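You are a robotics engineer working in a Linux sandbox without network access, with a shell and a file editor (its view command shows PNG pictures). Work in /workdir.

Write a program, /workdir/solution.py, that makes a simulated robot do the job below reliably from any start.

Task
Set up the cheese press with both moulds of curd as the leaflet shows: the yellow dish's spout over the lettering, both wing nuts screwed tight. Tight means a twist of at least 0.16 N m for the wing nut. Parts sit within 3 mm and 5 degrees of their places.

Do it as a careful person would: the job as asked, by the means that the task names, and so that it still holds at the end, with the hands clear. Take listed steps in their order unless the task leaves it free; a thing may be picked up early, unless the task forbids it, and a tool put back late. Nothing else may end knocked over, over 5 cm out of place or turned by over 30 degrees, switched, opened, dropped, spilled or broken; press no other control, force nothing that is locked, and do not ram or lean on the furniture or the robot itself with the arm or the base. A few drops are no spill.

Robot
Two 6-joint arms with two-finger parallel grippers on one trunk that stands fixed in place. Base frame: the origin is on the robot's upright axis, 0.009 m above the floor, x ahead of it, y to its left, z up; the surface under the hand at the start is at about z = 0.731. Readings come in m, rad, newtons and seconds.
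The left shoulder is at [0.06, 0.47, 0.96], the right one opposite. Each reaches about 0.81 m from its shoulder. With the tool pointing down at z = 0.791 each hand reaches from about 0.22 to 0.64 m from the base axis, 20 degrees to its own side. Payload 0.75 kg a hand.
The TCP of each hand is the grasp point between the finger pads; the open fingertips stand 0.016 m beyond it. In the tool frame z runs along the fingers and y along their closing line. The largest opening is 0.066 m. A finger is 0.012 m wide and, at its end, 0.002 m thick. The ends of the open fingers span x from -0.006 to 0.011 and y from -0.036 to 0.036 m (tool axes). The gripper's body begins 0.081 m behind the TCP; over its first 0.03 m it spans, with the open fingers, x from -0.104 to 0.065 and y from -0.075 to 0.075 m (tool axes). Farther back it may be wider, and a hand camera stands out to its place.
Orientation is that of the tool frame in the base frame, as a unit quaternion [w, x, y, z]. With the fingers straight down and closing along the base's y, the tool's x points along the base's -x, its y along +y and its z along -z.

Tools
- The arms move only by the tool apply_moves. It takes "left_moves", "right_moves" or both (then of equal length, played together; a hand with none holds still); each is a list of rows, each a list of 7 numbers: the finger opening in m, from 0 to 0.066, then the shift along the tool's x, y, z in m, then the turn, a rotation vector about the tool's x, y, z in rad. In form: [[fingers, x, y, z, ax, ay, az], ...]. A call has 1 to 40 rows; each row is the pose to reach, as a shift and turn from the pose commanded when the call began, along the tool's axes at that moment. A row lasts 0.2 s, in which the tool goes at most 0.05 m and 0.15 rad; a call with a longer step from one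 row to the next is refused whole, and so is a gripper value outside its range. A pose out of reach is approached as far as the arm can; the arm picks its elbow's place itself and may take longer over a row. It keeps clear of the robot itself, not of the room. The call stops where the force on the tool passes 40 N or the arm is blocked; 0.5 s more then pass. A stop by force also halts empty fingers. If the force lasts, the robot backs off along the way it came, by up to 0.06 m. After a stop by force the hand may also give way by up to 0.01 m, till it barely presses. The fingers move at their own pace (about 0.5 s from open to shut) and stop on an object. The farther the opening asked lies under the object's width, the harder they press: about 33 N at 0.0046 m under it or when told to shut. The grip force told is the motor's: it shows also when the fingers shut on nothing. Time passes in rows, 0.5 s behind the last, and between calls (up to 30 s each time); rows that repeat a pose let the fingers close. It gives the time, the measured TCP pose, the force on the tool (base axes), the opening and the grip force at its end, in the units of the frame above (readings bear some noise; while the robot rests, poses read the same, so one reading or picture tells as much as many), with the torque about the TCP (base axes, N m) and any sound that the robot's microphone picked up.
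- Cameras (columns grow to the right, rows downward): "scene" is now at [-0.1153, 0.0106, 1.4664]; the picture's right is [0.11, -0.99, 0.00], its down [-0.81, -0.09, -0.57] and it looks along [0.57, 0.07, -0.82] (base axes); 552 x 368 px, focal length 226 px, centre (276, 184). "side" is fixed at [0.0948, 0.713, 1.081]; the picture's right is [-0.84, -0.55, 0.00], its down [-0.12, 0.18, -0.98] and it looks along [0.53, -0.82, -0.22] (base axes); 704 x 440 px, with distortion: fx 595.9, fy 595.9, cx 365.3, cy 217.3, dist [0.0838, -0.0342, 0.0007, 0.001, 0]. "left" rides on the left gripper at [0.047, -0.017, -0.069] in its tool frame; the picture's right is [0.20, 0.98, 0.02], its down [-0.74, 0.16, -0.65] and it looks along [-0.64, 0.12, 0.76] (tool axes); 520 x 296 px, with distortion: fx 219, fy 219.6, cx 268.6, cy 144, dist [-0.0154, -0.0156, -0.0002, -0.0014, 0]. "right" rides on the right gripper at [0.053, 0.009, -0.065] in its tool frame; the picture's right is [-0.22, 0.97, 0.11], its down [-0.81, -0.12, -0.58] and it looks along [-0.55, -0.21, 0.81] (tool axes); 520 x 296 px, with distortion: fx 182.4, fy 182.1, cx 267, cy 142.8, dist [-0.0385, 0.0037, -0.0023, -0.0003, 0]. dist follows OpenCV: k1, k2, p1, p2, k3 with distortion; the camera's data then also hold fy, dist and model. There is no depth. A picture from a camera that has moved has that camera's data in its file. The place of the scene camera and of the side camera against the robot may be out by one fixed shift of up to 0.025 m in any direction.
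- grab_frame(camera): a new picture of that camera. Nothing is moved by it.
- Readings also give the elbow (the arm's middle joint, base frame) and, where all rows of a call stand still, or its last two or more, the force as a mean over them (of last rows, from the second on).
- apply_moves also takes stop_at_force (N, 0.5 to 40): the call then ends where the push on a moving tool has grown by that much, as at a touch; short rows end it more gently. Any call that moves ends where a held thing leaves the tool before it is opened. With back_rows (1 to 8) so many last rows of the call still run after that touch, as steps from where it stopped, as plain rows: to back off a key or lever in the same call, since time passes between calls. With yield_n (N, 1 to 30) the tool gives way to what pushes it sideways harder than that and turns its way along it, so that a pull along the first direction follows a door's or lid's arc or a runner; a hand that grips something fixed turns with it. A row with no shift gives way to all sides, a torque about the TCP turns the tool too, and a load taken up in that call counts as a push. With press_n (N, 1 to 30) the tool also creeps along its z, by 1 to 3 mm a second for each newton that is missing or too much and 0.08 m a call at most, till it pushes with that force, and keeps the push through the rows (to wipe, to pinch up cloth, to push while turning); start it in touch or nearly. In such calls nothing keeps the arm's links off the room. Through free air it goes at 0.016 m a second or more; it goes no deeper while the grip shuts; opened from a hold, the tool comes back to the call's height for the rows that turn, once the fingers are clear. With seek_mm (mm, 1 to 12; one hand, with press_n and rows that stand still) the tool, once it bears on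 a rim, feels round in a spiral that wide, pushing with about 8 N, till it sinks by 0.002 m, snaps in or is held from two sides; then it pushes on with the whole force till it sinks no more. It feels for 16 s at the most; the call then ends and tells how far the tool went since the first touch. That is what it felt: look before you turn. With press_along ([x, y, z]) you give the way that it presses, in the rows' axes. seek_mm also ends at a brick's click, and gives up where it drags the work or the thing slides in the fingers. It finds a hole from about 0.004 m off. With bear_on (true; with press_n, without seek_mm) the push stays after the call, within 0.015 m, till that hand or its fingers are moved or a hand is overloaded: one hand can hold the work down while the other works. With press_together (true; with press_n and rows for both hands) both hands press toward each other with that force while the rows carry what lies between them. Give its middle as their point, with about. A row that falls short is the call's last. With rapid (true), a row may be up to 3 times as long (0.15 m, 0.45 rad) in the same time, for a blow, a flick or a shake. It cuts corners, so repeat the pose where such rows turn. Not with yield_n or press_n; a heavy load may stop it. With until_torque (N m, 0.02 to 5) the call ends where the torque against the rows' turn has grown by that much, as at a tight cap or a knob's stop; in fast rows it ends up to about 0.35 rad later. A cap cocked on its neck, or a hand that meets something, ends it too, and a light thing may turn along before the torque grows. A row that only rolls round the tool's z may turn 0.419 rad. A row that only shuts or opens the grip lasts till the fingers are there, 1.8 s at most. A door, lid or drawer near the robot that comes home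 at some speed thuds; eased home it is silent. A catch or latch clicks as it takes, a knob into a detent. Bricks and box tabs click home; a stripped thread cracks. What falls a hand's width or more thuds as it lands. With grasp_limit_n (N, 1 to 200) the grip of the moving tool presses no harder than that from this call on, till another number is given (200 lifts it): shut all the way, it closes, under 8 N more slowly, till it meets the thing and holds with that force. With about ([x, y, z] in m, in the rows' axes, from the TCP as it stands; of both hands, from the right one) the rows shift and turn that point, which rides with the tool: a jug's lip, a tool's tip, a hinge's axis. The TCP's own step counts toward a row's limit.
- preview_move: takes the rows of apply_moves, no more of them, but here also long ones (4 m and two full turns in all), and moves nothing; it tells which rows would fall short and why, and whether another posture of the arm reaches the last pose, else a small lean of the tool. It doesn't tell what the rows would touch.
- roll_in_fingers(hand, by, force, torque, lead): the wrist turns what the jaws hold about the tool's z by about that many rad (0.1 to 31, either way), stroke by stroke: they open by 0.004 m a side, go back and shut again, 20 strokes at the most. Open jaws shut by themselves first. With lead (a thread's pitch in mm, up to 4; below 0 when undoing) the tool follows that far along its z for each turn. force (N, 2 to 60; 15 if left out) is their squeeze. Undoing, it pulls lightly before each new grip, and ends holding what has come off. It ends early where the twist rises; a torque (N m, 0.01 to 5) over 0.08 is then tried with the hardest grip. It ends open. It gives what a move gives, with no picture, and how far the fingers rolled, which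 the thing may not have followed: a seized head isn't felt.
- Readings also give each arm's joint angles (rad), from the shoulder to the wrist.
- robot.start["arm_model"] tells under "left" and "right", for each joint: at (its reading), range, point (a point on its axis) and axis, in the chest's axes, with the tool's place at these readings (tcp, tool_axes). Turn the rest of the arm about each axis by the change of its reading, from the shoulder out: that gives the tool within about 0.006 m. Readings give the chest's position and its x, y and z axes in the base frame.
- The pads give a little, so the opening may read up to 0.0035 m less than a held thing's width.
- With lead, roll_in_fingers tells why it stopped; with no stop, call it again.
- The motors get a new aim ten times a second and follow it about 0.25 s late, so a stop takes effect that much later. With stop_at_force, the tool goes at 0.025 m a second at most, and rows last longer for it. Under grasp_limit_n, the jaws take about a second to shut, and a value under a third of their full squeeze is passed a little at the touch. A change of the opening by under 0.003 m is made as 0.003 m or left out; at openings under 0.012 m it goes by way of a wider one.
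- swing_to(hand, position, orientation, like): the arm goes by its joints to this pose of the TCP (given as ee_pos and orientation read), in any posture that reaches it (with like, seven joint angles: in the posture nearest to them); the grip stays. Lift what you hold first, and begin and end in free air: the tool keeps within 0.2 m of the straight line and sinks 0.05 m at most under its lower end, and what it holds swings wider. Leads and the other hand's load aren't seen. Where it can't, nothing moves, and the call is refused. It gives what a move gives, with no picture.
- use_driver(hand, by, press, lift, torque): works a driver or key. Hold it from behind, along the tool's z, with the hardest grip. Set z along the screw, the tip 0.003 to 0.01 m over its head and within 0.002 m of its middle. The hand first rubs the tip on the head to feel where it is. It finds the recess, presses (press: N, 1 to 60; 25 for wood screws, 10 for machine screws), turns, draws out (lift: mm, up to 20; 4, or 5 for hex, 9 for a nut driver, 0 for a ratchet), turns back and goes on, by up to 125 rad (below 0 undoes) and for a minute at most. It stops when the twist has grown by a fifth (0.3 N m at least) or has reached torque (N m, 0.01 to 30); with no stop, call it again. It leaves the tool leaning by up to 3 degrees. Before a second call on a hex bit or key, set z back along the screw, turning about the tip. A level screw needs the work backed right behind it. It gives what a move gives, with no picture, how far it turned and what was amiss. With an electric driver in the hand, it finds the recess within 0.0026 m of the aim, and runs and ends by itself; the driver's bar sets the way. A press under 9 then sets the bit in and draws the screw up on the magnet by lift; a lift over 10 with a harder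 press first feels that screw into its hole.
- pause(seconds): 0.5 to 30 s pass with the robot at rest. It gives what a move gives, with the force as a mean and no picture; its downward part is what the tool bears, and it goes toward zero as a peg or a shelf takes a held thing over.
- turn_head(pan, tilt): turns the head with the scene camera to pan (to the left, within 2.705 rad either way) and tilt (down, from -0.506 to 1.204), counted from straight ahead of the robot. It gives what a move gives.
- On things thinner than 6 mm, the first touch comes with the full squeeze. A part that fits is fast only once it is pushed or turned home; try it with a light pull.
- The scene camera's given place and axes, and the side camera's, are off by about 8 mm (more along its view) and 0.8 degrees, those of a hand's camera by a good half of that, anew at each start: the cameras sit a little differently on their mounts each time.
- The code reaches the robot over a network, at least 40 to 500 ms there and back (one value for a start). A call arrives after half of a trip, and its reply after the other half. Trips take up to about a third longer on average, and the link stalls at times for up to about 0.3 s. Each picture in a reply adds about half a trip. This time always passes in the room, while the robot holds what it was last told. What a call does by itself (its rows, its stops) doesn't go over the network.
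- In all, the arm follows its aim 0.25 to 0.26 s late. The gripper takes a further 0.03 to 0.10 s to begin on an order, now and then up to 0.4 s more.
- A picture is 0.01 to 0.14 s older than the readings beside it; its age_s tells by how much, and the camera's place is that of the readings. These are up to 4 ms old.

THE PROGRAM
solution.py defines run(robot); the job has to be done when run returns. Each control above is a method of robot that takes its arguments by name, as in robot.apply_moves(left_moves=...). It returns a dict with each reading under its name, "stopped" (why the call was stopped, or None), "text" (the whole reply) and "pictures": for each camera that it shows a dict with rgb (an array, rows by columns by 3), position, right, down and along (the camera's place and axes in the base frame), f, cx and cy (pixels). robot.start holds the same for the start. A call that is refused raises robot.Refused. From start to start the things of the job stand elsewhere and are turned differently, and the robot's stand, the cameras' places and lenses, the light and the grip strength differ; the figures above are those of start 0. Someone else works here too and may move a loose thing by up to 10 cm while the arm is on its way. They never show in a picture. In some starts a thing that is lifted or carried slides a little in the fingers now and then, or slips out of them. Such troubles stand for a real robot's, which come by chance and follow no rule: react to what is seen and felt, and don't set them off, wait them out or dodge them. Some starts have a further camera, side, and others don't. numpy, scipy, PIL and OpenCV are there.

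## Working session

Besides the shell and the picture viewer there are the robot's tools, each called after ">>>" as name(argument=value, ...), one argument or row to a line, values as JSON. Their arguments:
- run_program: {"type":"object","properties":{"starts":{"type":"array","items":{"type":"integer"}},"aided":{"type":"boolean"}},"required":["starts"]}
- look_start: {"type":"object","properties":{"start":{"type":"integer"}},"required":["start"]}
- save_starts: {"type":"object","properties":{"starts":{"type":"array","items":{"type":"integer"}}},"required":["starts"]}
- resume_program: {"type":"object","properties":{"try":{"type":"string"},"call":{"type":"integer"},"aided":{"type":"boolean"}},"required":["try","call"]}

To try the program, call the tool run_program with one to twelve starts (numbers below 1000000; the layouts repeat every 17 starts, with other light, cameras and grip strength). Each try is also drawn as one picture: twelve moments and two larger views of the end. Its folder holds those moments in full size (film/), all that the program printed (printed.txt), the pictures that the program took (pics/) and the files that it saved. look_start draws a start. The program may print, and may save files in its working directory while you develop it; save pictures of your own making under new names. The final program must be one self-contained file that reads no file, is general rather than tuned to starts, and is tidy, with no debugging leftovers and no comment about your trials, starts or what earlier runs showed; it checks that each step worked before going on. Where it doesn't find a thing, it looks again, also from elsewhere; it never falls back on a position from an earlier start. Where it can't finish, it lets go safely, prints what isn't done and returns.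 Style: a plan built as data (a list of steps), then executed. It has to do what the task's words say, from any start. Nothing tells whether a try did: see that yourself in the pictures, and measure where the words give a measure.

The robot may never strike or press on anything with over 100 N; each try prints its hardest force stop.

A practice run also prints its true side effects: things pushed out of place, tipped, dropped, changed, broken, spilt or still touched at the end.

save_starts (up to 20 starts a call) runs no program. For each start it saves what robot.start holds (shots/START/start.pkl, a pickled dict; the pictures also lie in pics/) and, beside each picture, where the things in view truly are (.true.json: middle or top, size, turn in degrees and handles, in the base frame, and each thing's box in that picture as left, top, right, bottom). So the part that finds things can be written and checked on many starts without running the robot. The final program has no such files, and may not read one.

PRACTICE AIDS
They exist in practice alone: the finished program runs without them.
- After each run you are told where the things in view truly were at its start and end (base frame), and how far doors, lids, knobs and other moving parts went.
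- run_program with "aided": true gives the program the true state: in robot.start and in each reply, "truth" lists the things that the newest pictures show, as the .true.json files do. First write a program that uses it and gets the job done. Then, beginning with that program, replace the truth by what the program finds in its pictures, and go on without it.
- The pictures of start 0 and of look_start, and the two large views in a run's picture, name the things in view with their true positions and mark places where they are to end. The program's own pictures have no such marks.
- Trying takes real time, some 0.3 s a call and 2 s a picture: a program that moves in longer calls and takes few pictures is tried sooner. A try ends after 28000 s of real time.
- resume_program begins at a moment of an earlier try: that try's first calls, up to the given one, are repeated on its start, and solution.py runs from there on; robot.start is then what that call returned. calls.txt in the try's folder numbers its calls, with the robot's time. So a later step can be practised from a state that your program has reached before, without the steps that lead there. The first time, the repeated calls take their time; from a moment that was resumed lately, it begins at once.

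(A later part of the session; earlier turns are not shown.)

View /workdir/tmp/a.png

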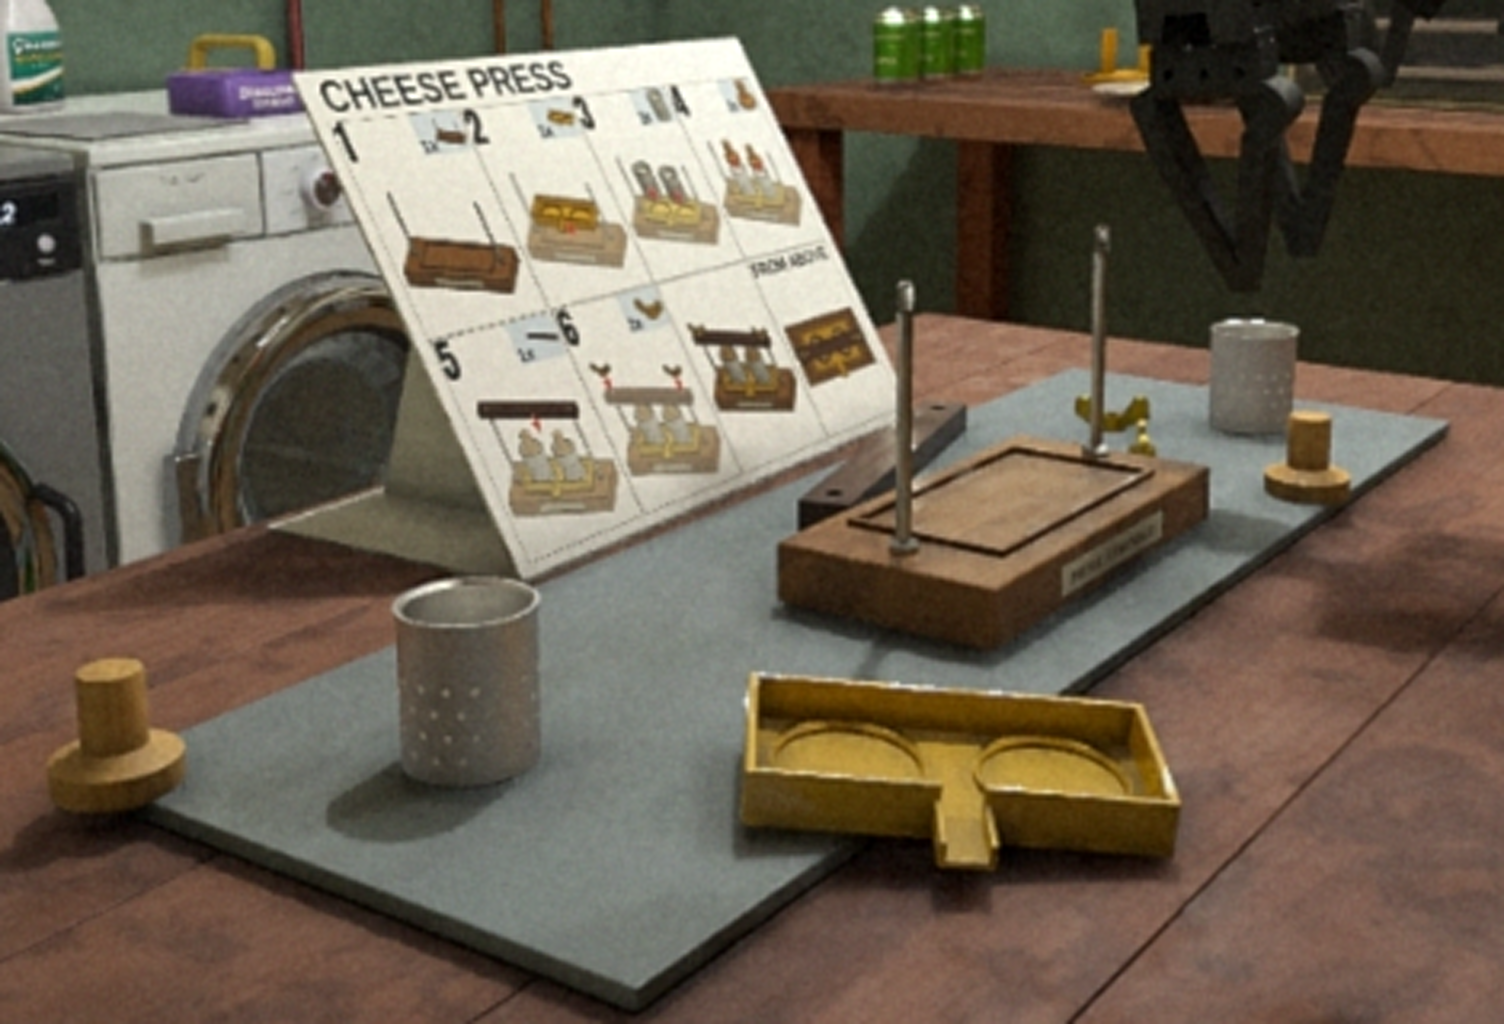

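View /workdir/tmp/b.png

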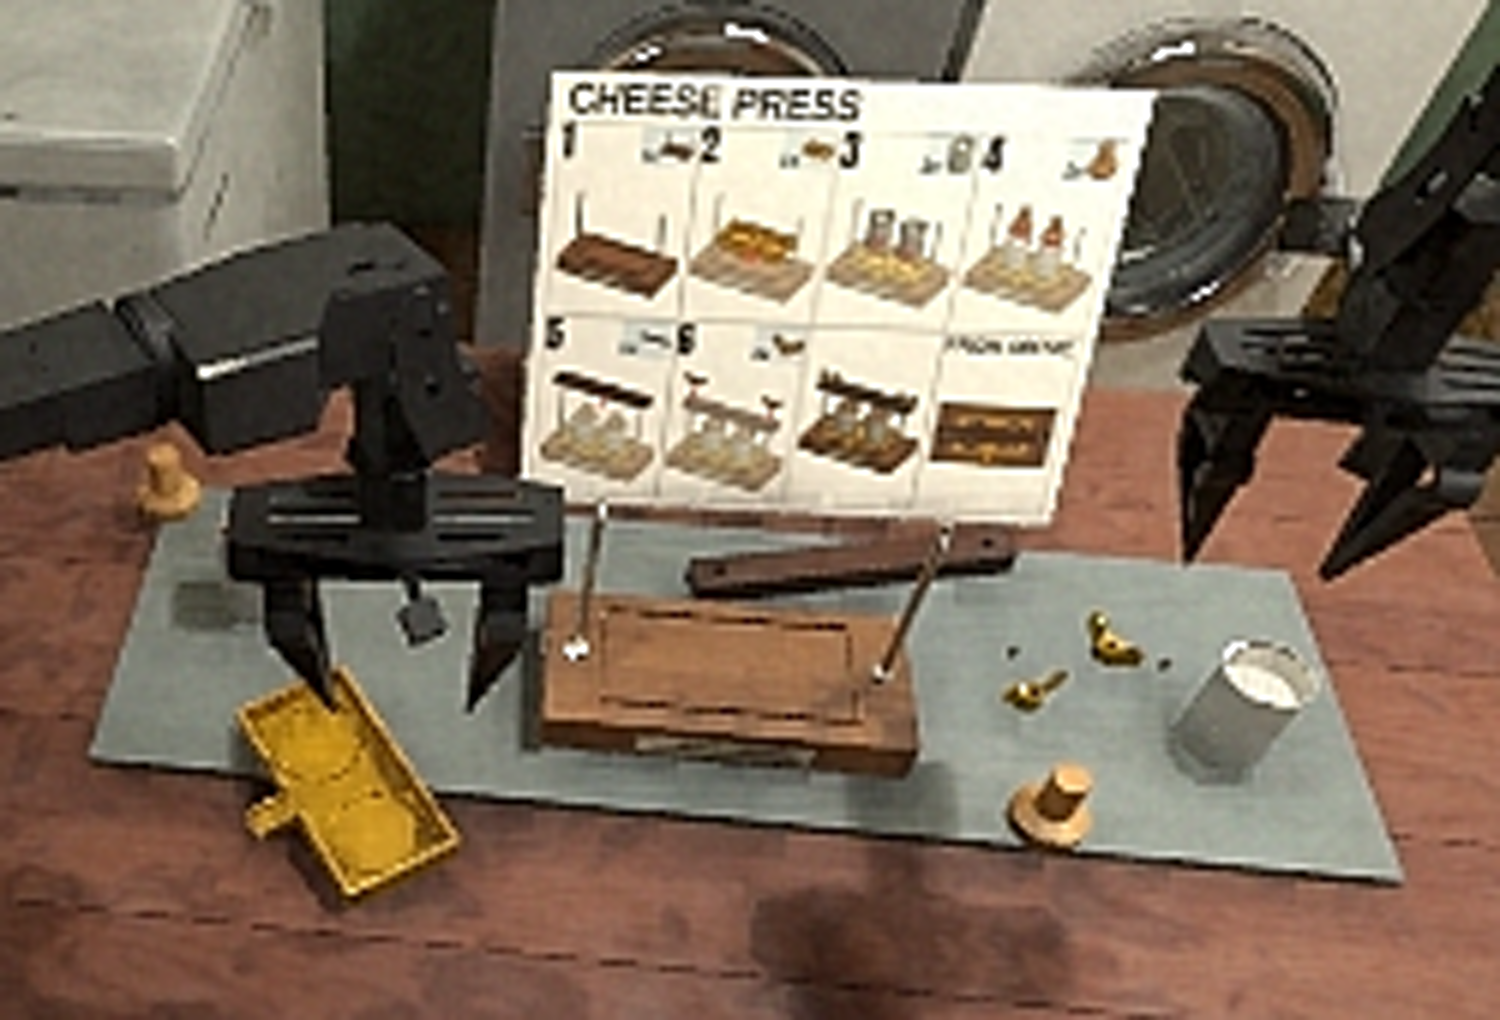

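```bash
cd /workdir; python3 -c "
import cv2,numpy as np
ims=[cv2.imread(f'shots/{s}/pics/000_scene.png') for s in range(17)]
ims.append(ims[0]*0)
for k in range(2):
  cv2.imwrite(f'tmp/m{k}.png',np.vstack([np.hstack(ims[k*9+r*3:k*9+r*3+3]) for r in range(3)]))
ims=[cv2.resize(cv2.imread(f'shots/{s}/pics/000_side.png'),None,fx=.6,fy=.6,interpolation=cv2.INTER_AREA) for s in range(1,17)]
cv2.imwrite(f'tmp/m2.png',np.vstack([np.hstack(ims[r*4:r*4+4]) for r in range(4)]))
"
```

```text
(no output)
```

View /workdir/tmp/m0.png

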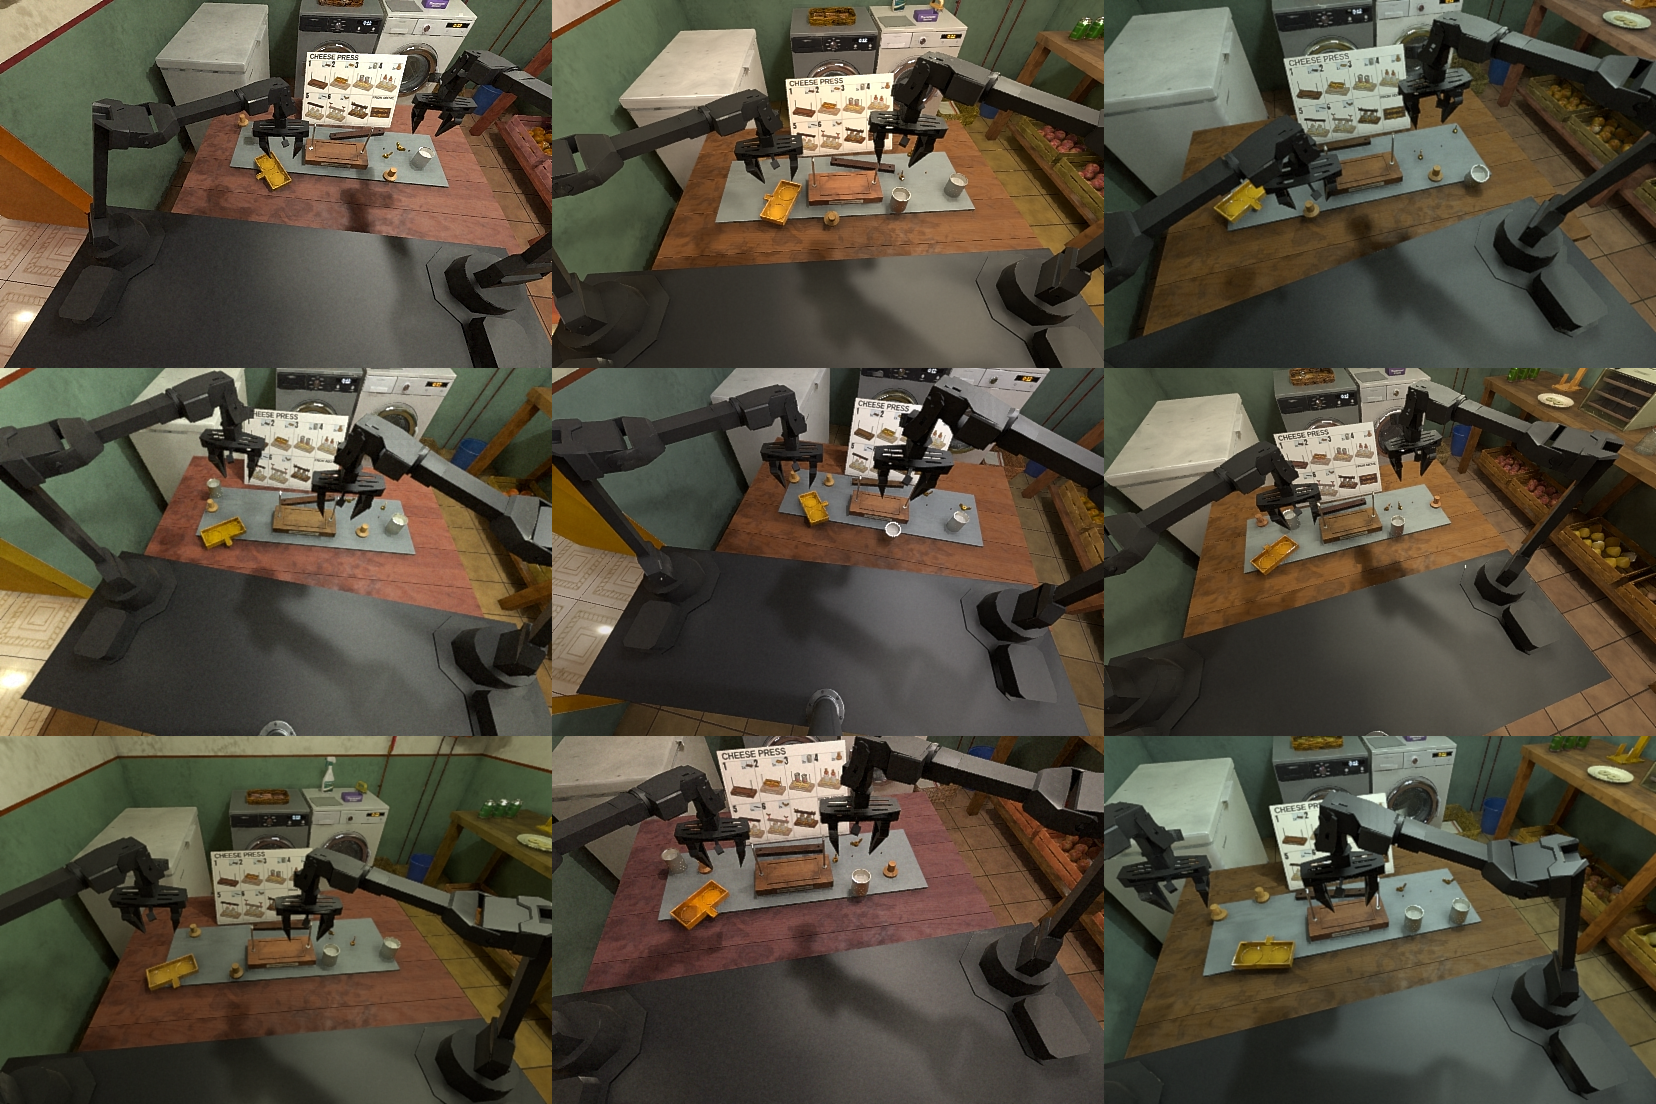

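View /workdir/tmp/m1.png

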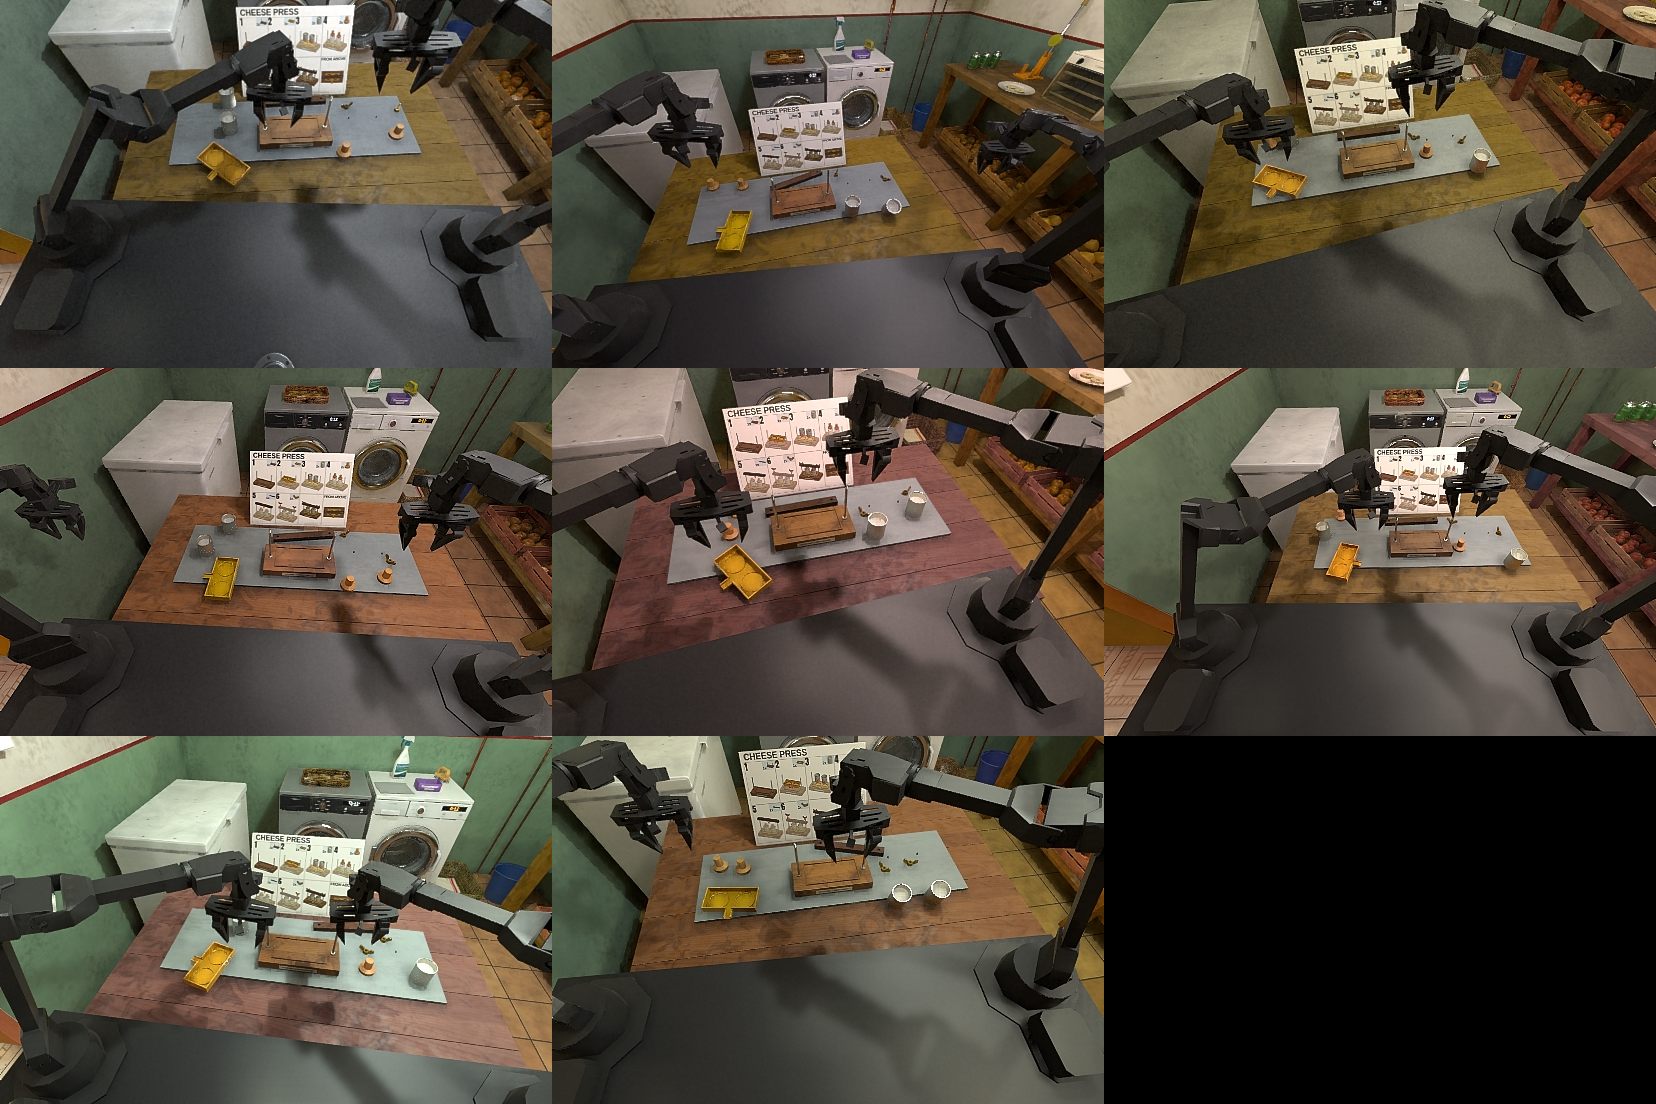

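View /workdir/tmp/m2.png

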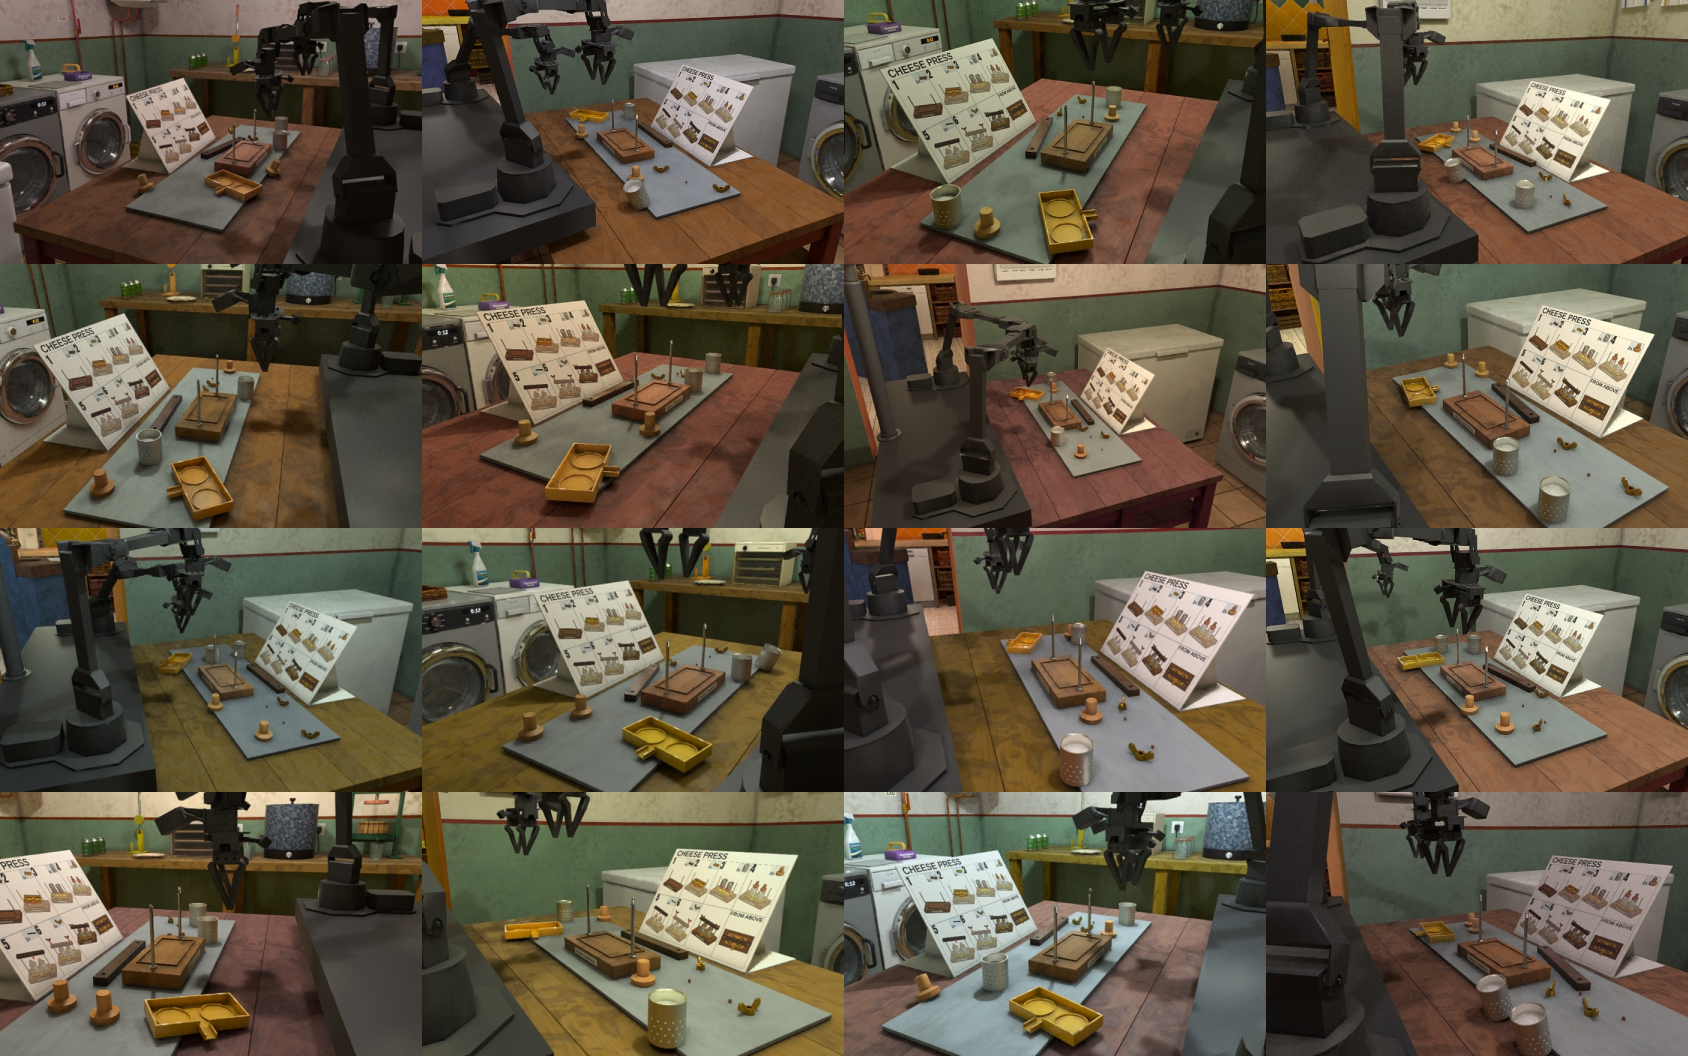

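```bash
cd /workdir; cat > solution.py <<'E'
import numpy as np, os, time, sys
def run(robot):
    print(os.getcwd(), os.listdir('.'), os.cpu_count())
    print([a for a in dir(robot) if not a.startswith('_')])
    def show(r):
        print({k:v for k,v in r.items() if k not in('pictures','text','truth','arm_model')}, list(r['pictures']))
        print(r['text']); print()
    t=time.time()
    r=robot.apply_moves(right_moves=[[0.066,0,0,-0.02,0,0,0]]); show(r); print(time.time()-t, r.get('truth'))
    t=time.time()
    r=robot.grab_frame(camera='right'); show(r); print(time.time()-t, r.get('truth'))
    t=time.time()
    r=robot.preview_move(right_moves=[[0.066,-0.1,0.3,0.05,0,0,0]]); show(r); print(time.time()-t)
    t=time.time()
    r=robot.swing_to(hand='left',position=[0.35,0.5,1.0],orientation=[0,0,1,0]); show(r); print(time.time()-t)
    t=time.time()
    r=robot.turn_head(pan=-0.15,tilt=0.85); show(r); print(time.time()-t)
    t=time.time()
    r=robot.pause(seconds=10); show(r); print(time.time()-t)
    t=time.time()
    r=robot.apply_moves(right_moves=[[0.066,0,0,0.002*i,0,0,0] for i in range(40)]); print(time.time()-t)
E
```

```text
(no output)
```

>>> run_program(
  starts=[0],
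  aided=true,
)

```text
start 0: the program ran to its end; ended at 24 s after 7 calls; force stops 0; side effects: none; picture: runs/002_start0/film.png
truly, at the start (base frame, m): whey dish middle [0.437, 0.109, 0.752], turned -144.0 degrees; filled curd mould middle [0.558, -0.497, 0.776], turned -4.0 degrees; wooden follower middle [0.721, 0.275, 0.767], turned 86.0 degrees; filled curd mould middle [0.621, 0.184, 0.776], turned 15.0 degrees; wooden follower middle [0.47, -0.366, 0.767], turned -145.0 degrees; press beam middle [0.696, -0.257, 0.752], turned 104.0 degrees; wing nut middle [0.58, -0.372, 0.754], turned 117.0 degrees; wing nut middle [0.632, -0.436, 0.754], turned -148.0 degrees; cheese press base middle [0.559, -0.155, 0.827], turned -90.0 degrees; press parts board middle [0.598, -0.156, 0.741], turned -90.0 degrees
truly, at the end (base frame, m): whey dish middle [0.437, 0.109, 0.752], turned -144.0 degrees; filled curd mould middle [0.558, -0.497, 0.776], turned -4.0 degrees; wooden follower middle [0.721, 0.275, 0.767], turned 86.0 degrees; filled curd mould middle [0.621, 0.184, 0.776], turned 15.0 degrees; wooden follower middle [0.47, -0.366, 0.767], turned -145.0 degrees; press beam middle [0.696, -0.257, 0.752], turned 104.0 degrees; wing nut middle [0.58, -0.372, 0.754], turned 117.0 degrees; wing nut middle [0.632, -0.436, 0.754], turned -148.0 degrees; cheese press base middle [0.559, -0.155, 0.827], turned -90.0 degrees; press parts board middle [0.598, -0.156, 0.741], turned -90.0 degrees
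os: [0.3501, 0.4994, 0.9949]
left_orientation: [-0.01, 0.0, 1.0, 0.0]
left_force: [7.8, 0.6, 1.7]
left_moment: [0.1, 0.2, -0.05]
left_grip_width: 0.0659
left_grasp_force: 0.2
left_joint angles: [-0.101, -0.183, 0.0, 1.993, -0.002, 1.351, -0.101]
left_elbow: [0.0639, 0.47, 1.266]
right_ee_pos: [0.4594, -0.3731, 1.0132]
right_orientation: [-0.011, -0.001, 1.0, -0.004]
right_force: [-5.3, -1.4, -3.9]
right_moment: [0.09, -0.23, -0.01]
right_grip_width: 0.0659
right_grasp_force: 0.1
right_joint angles: [0.239, 0.197, 0.0, 1.471, -0.002, 1.497, 0.236]
right_elbow: [0.1738, -0.4418, 1.242]
chest position: [0.0001, 0.0, 0.96]
chest axes: [[1.0, 0.0, 0.0], [0.0, 1.0, 0.0], [0.0, 0.0, 1.0]]
head pan, tilt: [-0.148, 0.85]

0.5304820537567139
{'stopped': None, 'clock': 15.3, 'left_ee_pos': [0.3501, 0.4994, 0.9949], 'left_orientation': [-0.01, 0.0, 1.0, 0.0], 'left_force': [8.0, 0.4, 2.3], 'left_mean force': [8.05, 0.48, 2.09], 'left_moment': [0.1, 0.23, 0.02], 'left_grip_width': 0.0659, 'left_grasp_force': 0.0, 'left_joint angles': [-0.101, -0.183, 0.0, 1.993, -0.002, 1.351, -0.101], 'left_elbow': [0.0639, 0.47, 1.266], 'right_ee_pos': [0.4594, -0.3731, 1.0132], 'right_orientation': [-0.011, -0.001, 1.0, -0.004], 'right_force': [-4.7, -1.4, -5.1], 'right_mean force': [-5.24, -1.52, -4.38], 'right_moment': [0.07, -0.2, 0.0], 'right_grip_width': 0.0659, 'right_grasp_force': 0.1, 'right_joint angles': [0.239, 0.197, 0.0, 1.471, -0.002, 1.497, 0.236], 'right_elbow': [0.1738, -0.4418, 1.242], 'chest position': [0.0001, 0.0, 0.96], 'chest axes': [[1.0, 0.0, 0.0], [0.0, 1.0, 0.0], [0.0, 0.0, 1.0]], 'head pan, tilt': [-0.148, 0.85]} []
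clock: 15.3
left_ee_pos: [0.3501, 0.4994, 0.9949]
left_orientation: [-0.01, 0.0, 1.0, 0.0]
left_force: [8.0, 0.4, 2.3]
left_mean force: [8.05, 0.48, 2.09]
left_moment: [0.1, 0.23, 0.02]
left_grip_width: 0.0659
left_grasp_force: 0.0
left_joint angles: [-0.101, -0.183, 0.0, 1.993, -0.002, 1.351, -0.101]
left_elbow: [0.0639, 0.47, 1.266]
right_ee_pos: [0.4594, -0.3731, 1.0132]
right_orientation: [-0.011, -0.001, 1.0, -0.004]
right_force: [-4.7, -1.4, -5.1]
right_mean force: [-5.24, -1.52, -4.38]
right_moment: [0.07, -0.2, 0.0]
right_grip_width: 0.0659
right_grasp_force: 0.1
right_joint angles: [0.239, 0.197, 0.0, 1.471, -0.002, 1.497, 0.236]
right_elbow: [0.1738, -0.4418, 1.242]
chest position: [0.0001, 0.0, 0.96]
chest axes: [[1.0, 0.0, 0.0], [0.0, 1.0, 0.0], [0.0, 0.0, 1.0]]
head pan, tilt: [-0.148, 0.85]

3.5391509532928467
3.1451222896575928
```

```bash
cd /workdir; ls -R runs/002_start0; cat runs/002_start0/calls.txt; grep -v -E '^(left_|right_|chest|head|clock|$)' runs/002_start0/printed.txt | cut -c1-1100
```

```text
runs/002_start0:
calls.txt
film
film.png
pics
printed.txt
solution.py

runs/002_start0/film:
00_0s.png
01_0s.png
02_15s.png
03_15s.png
04_15s.png
05_15s.png
06_24s.png
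07_24s.png
08_24s.png
09_24s.png
10_24s.png
11_24s.png

runs/002_start0/pics:
000_left.json
000_left.png
000_right.json
000_right.png
000_scene.json
000_scene.png
000_side.json
000_side.png
002_right.json
002_right.png
1 0.8 s apply_moves
2 1.0 s grab_frame
3 1.2 s preview_move
4 3.3 s swing_to
5 4.6 s turn_head
6 15.3 s pause
7 23.9 s apply_moves
/workdir/runs/002_start0 ['.link', 'solution.py', 'printed.txt', 'pics'] 2
['Refused', 'start']
{'stopped': None, 'clock': 0.8, 'left_ee_pos': [0.347, 0.0517, 0.9648], 'left_orientation': [-0.008, 0.003, 1.0, 0.01], 'left_force': [-3.3, 4.9, -1.7], 'left_moment': [-0.07, -0.03, 0.0], 'left_grip_width': 0.0659, 'left_grasp_force': 0.1, 'left_joint angles': [0.969, 0.572, 0.0, 1.051, 0.002, 1.543, 0.963], 'left_elbow': [0.18, 0.2948, 1.1801], 'right_ee_pos': [0.4592, -0.3736, 1.0127], 'right_orientation': [-0.012, -0.001, 1.0, -0.004], 'right_force': [-4.8, -1.1, -3.7], 'right_moment': [0.12, -0.18, 0.02], 'right_grip_width': 0.0659, 'right_grasp_force': 0.1, 'right_joint angles': [0.237, 0.197, 0.0, 1.473, -0.002, 1.496, 0.236], 'right_elbow': [0.1738, -0.4418, 1.242], "right joints allow a turn about the tool's z of": [2.793, -3.142], 'chest position': [0.0001, 0.0, 0.96], 'chest axes': [[1.0, 0.0, 0.0], [0.0, 1.0, 0.0], [0.0, 0.0, 1.0]], 'head pan, tilt': [0.115, 0.962]} []
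right joints allow a turn about the tool's z of: [2.793, -3.142]
0.390239953994751 [{'name': 'whey dish', 'centre': [0.437, 0.109, 0.752], 'size': [0.164, 0.111, 0.023], 'yaw': -144.0, 'tilt': 7, 'foot_top_z': [0.729, 0.775]}, {'name': 'filled curd mould', 'centre': [0.558, -0.497, 0.776], 'size': [0.058, 0.058, 0.068], 'yaw': -4.0, 'tilt': 0, 'foot_top_z': [0.743, 0.81]}, {'name': 'wooden follower', 'centre': [0.721, 0.275, 0.767], 'size': [0.05, 0.05, 0.048], 'yaw': 86.0, 'tilt': 0, 'foot_top_z': [0.743, 0.791]}, {'name': 'filled curd mould', 'centre': [0.621, 0.184, 0.776], 'size': [0.058, 0.058, 0.068], 'yaw': 15.0, 'tilt': 0, 'foot_top_z': [0.743, 0.81]}, {'name': 'wooden follower', 'centre': [0.47, -0.366, 0.767], 'size': [0.05, 0.05, 0.048], 'yaw': -145.0, 'tilt': 0, 'foot_top_z': [0.743, 0.791]}, {'name': 'press beam', 'centre': [0.696, -0.257, 0.752], 'size': [0.247, 0.031, 0.019], 'yaw': 104.0, 'tilt': 0, 'foot_top_z': [0.743, 0.762]}, {'name': 'wing nut', 'centre': [0.58, -0.372, 0.754], 'size': [0.05, 0.02, 0.023], 'yaw': 117.0, 'tilt': 0, 'foot_top_z': [0.743, 0.766]}, {'name': 'wing nut', 'centre': [0.632, -0.436, 0.754], 'size': [0.
{'stopped': None, 'taken': ''} ['right']
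taken
0.5260989665985107 [{'name': 'whey dish', 'centre': [0.437, 0.109, 0.752], 'size': [0.164, 0.111, 0.023], 'yaw': -144.0, 'tilt': 7, 'foot_top_z': [0.729, 0.775]}, {'name': 'filled curd mould', 'centre': [0.558, -0.497, 0.776], 'size': [0.058, 0.058, 0.068], 'yaw': -4.0, 'tilt': 0, 'foot_top_z': [0.743, 0.81]}, {'name': 'wooden follower', 'centre': [0.721, 0.275, 0.767], 'size': [0.05, 0.05, 0.048], 'yaw': 86.0, 'tilt': 0, 'foot_top_z': [0.743, 0.791]}, {'name': 'filled curd mould', 'centre': [0.621, 0.184, 0.776], 'size': [0.058, 0.058, 0.068], 'yaw': 15.0, 'tilt': 0, 'foot_top_z': [0.743, 0.81]}, {'name': 'wooden follower', 'centre': [0.47, -0.366, 0.767], 'size': [0.05, 0.05, 0.048], 'yaw': -145.0, 'tilt': 0, 'foot_top_z': [0.743, 0.791]}, {'name': 'press beam', 'centre': [0.696, -0.257, 0.752], 'size': [0.247, 0.031, 0.019], 'yaw': 104.0, 'tilt': 0, 'foot_top_z': [0.743, 0.762]}, {'name': 'wing nut', 'centre': [0.58, -0.372, 0.754], 'size': [0.05, 0.02, 0.023], 'yaw': 117.0, 'tilt': 0, 'foot_top_z': [0.743, 0.766]}, {'name': 'wing nut', 'centre': [0.632, -0.436, 0.754], 'size': [0
{'stopped': None, 'right hand would fall short': 'row 1 (row 1: the arm is stretched; short by 0.09 m and 0.0 rad; no clear posture reaches the last pose from here)'} []
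right hand would fall short: row 1 (row 1: the arm is stretched; short by 0.09 m and 0.0 rad; no clear posture reaches the last pose from here)
0.16093039512634277
{'stopped': None, 'clock': 3.3, 'left_ee_pos': [0.3504, 0.4995, 0.9952], 'left_orientation': [-0.01, 0.0, 1.0, 0.0], 'left_force': [8.2, -0.1, 2.2], 'left_moment': [0.07, 0.2, 0.0], 'left_grip_width': 0.0659, 'left_grasp_force': 0.0, 'left_joint angles': [-0.101, -0.183, 0.0, 1.991, -0.002, 1.351, -0.101], 'left_elbow': [0.0639, 0.47, 1.266], 'right_ee_pos': [0.4594, -0.3731, 1.0132], 'right_orientation': [-0.011, -0.001, 1.0, -0.004], 'right_force': [-6.4, -1.8, -4.4], 'right_moment': [0.12, -0.21, 0.03], 'right_grip_width': 0.0659, 'right_grasp_force': 0.1, 'right_joint angles': [0.239, 0.197, 0.0, 1.471, -0.002, 1.497, 0.236], 'right_elbow': [0.1738, -0.4418, 1.242], 'chest position': [0.0001, 0.0, 0.96], 'chest axes': [[1.0, 0.0001, 0.0], [-0.0001, 1.0, 0.0], [0.0, 0.0, 1.0]], 'head pan, tilt': [0.115, 0.962]} []
0.9527735710144043
{'stopped': None, 'clock': 4.6, 'left_ee_pos': [0.3501, 0.4994, 0.9949], 'left_orientation': [-0.01, 0.0, 1.0, 0.0], 'left_force': [7.8, 0.6, 1.7], 'left_moment': [0.1, 0.2, -0.05], 'left_grip_width': 0.0659, 'left_grasp_force': 0.2, 'left_joint angles': [-0.101, -0.183, 0.0, 1.993, -0.002, 1.351, -0.101], 'left_elbow': [0.0639, 0.47, 1.266], 'right_ee_pos': [0.4594, -0.3731, 1.0132], 'right_orientation': [-0.011, -0.001, 1.0, -0.004], 'right_force': [-5.3, -1.4, -3.9], 'right_moment': [0.09, -0.23, -0.01], 'right_grip_width': 0.0659, 'right_grasp_force': 0.1, 'right_joint angles': [0.239, 0.197, 0.0, 1.471, -0.002, 1.497, 0.236], 'right_elbow': [0.1738, -0.4418, 1.242], 'chest position': [0.0001, 0.0, 0.96], 'chest axes': [[1.0, 0.0, 0.0], [0.0, 1.0, 0.0], [0.0, 0.0, 1.0]], 'head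 pan, tilt': [-0.148, 0.85]} []
0.5304820537567139
{'stopped': None, 'clock': 15.3, 'left_ee_pos': [0.3501, 0.4994, 0.9949], 'left_orientation': [-0.01, 0.0, 1.0, 0.0], 'left_force': [8.0, 0.4, 2.3], 'left_mean force': [8.05, 0.48, 2.09], 'left_moment': [0.1, 0.23, 0.02], 'left_grip_width': 0.0659, 'left_grasp_force': 0.0, 'left_joint angles': [-0.101, -0.183, 0.0, 1.993, -0.002, 1.351, -0.101], 'left_elbow': [0.0639, 0.47, 1.266], 'right_ee_pos': [0.4594, -0.3731, 1.0132], 'right_orientation': [-0.011, -0.001, 1.0, -0.004], 'right_force': [-4.7, -1.4, -5.1], 'right_mean force': [-5.24, -1.52, -4.38], 'right_moment': [0.07, -0.2, 0.0], 'right_grip_width': 0.0659, 'right_grasp_force': 0.1, 'right_joint angles': [0.239, 0.197, 0.0, 1.471, -0.002, 1.497, 0.236], 'right_elbow': [0.1738, -0.4418, 1.242], 'chest position': [0.0001, 0.0, 0.96], 'chest axes': [[1.0, 0.0, 0.0], [0.0, 1.0, 0.0], [0.0, 0.0, 1.0]], 'head pan, tilt': [-0.148, 0.85]} []
3.5391509532928467
3.1451222896575928
```

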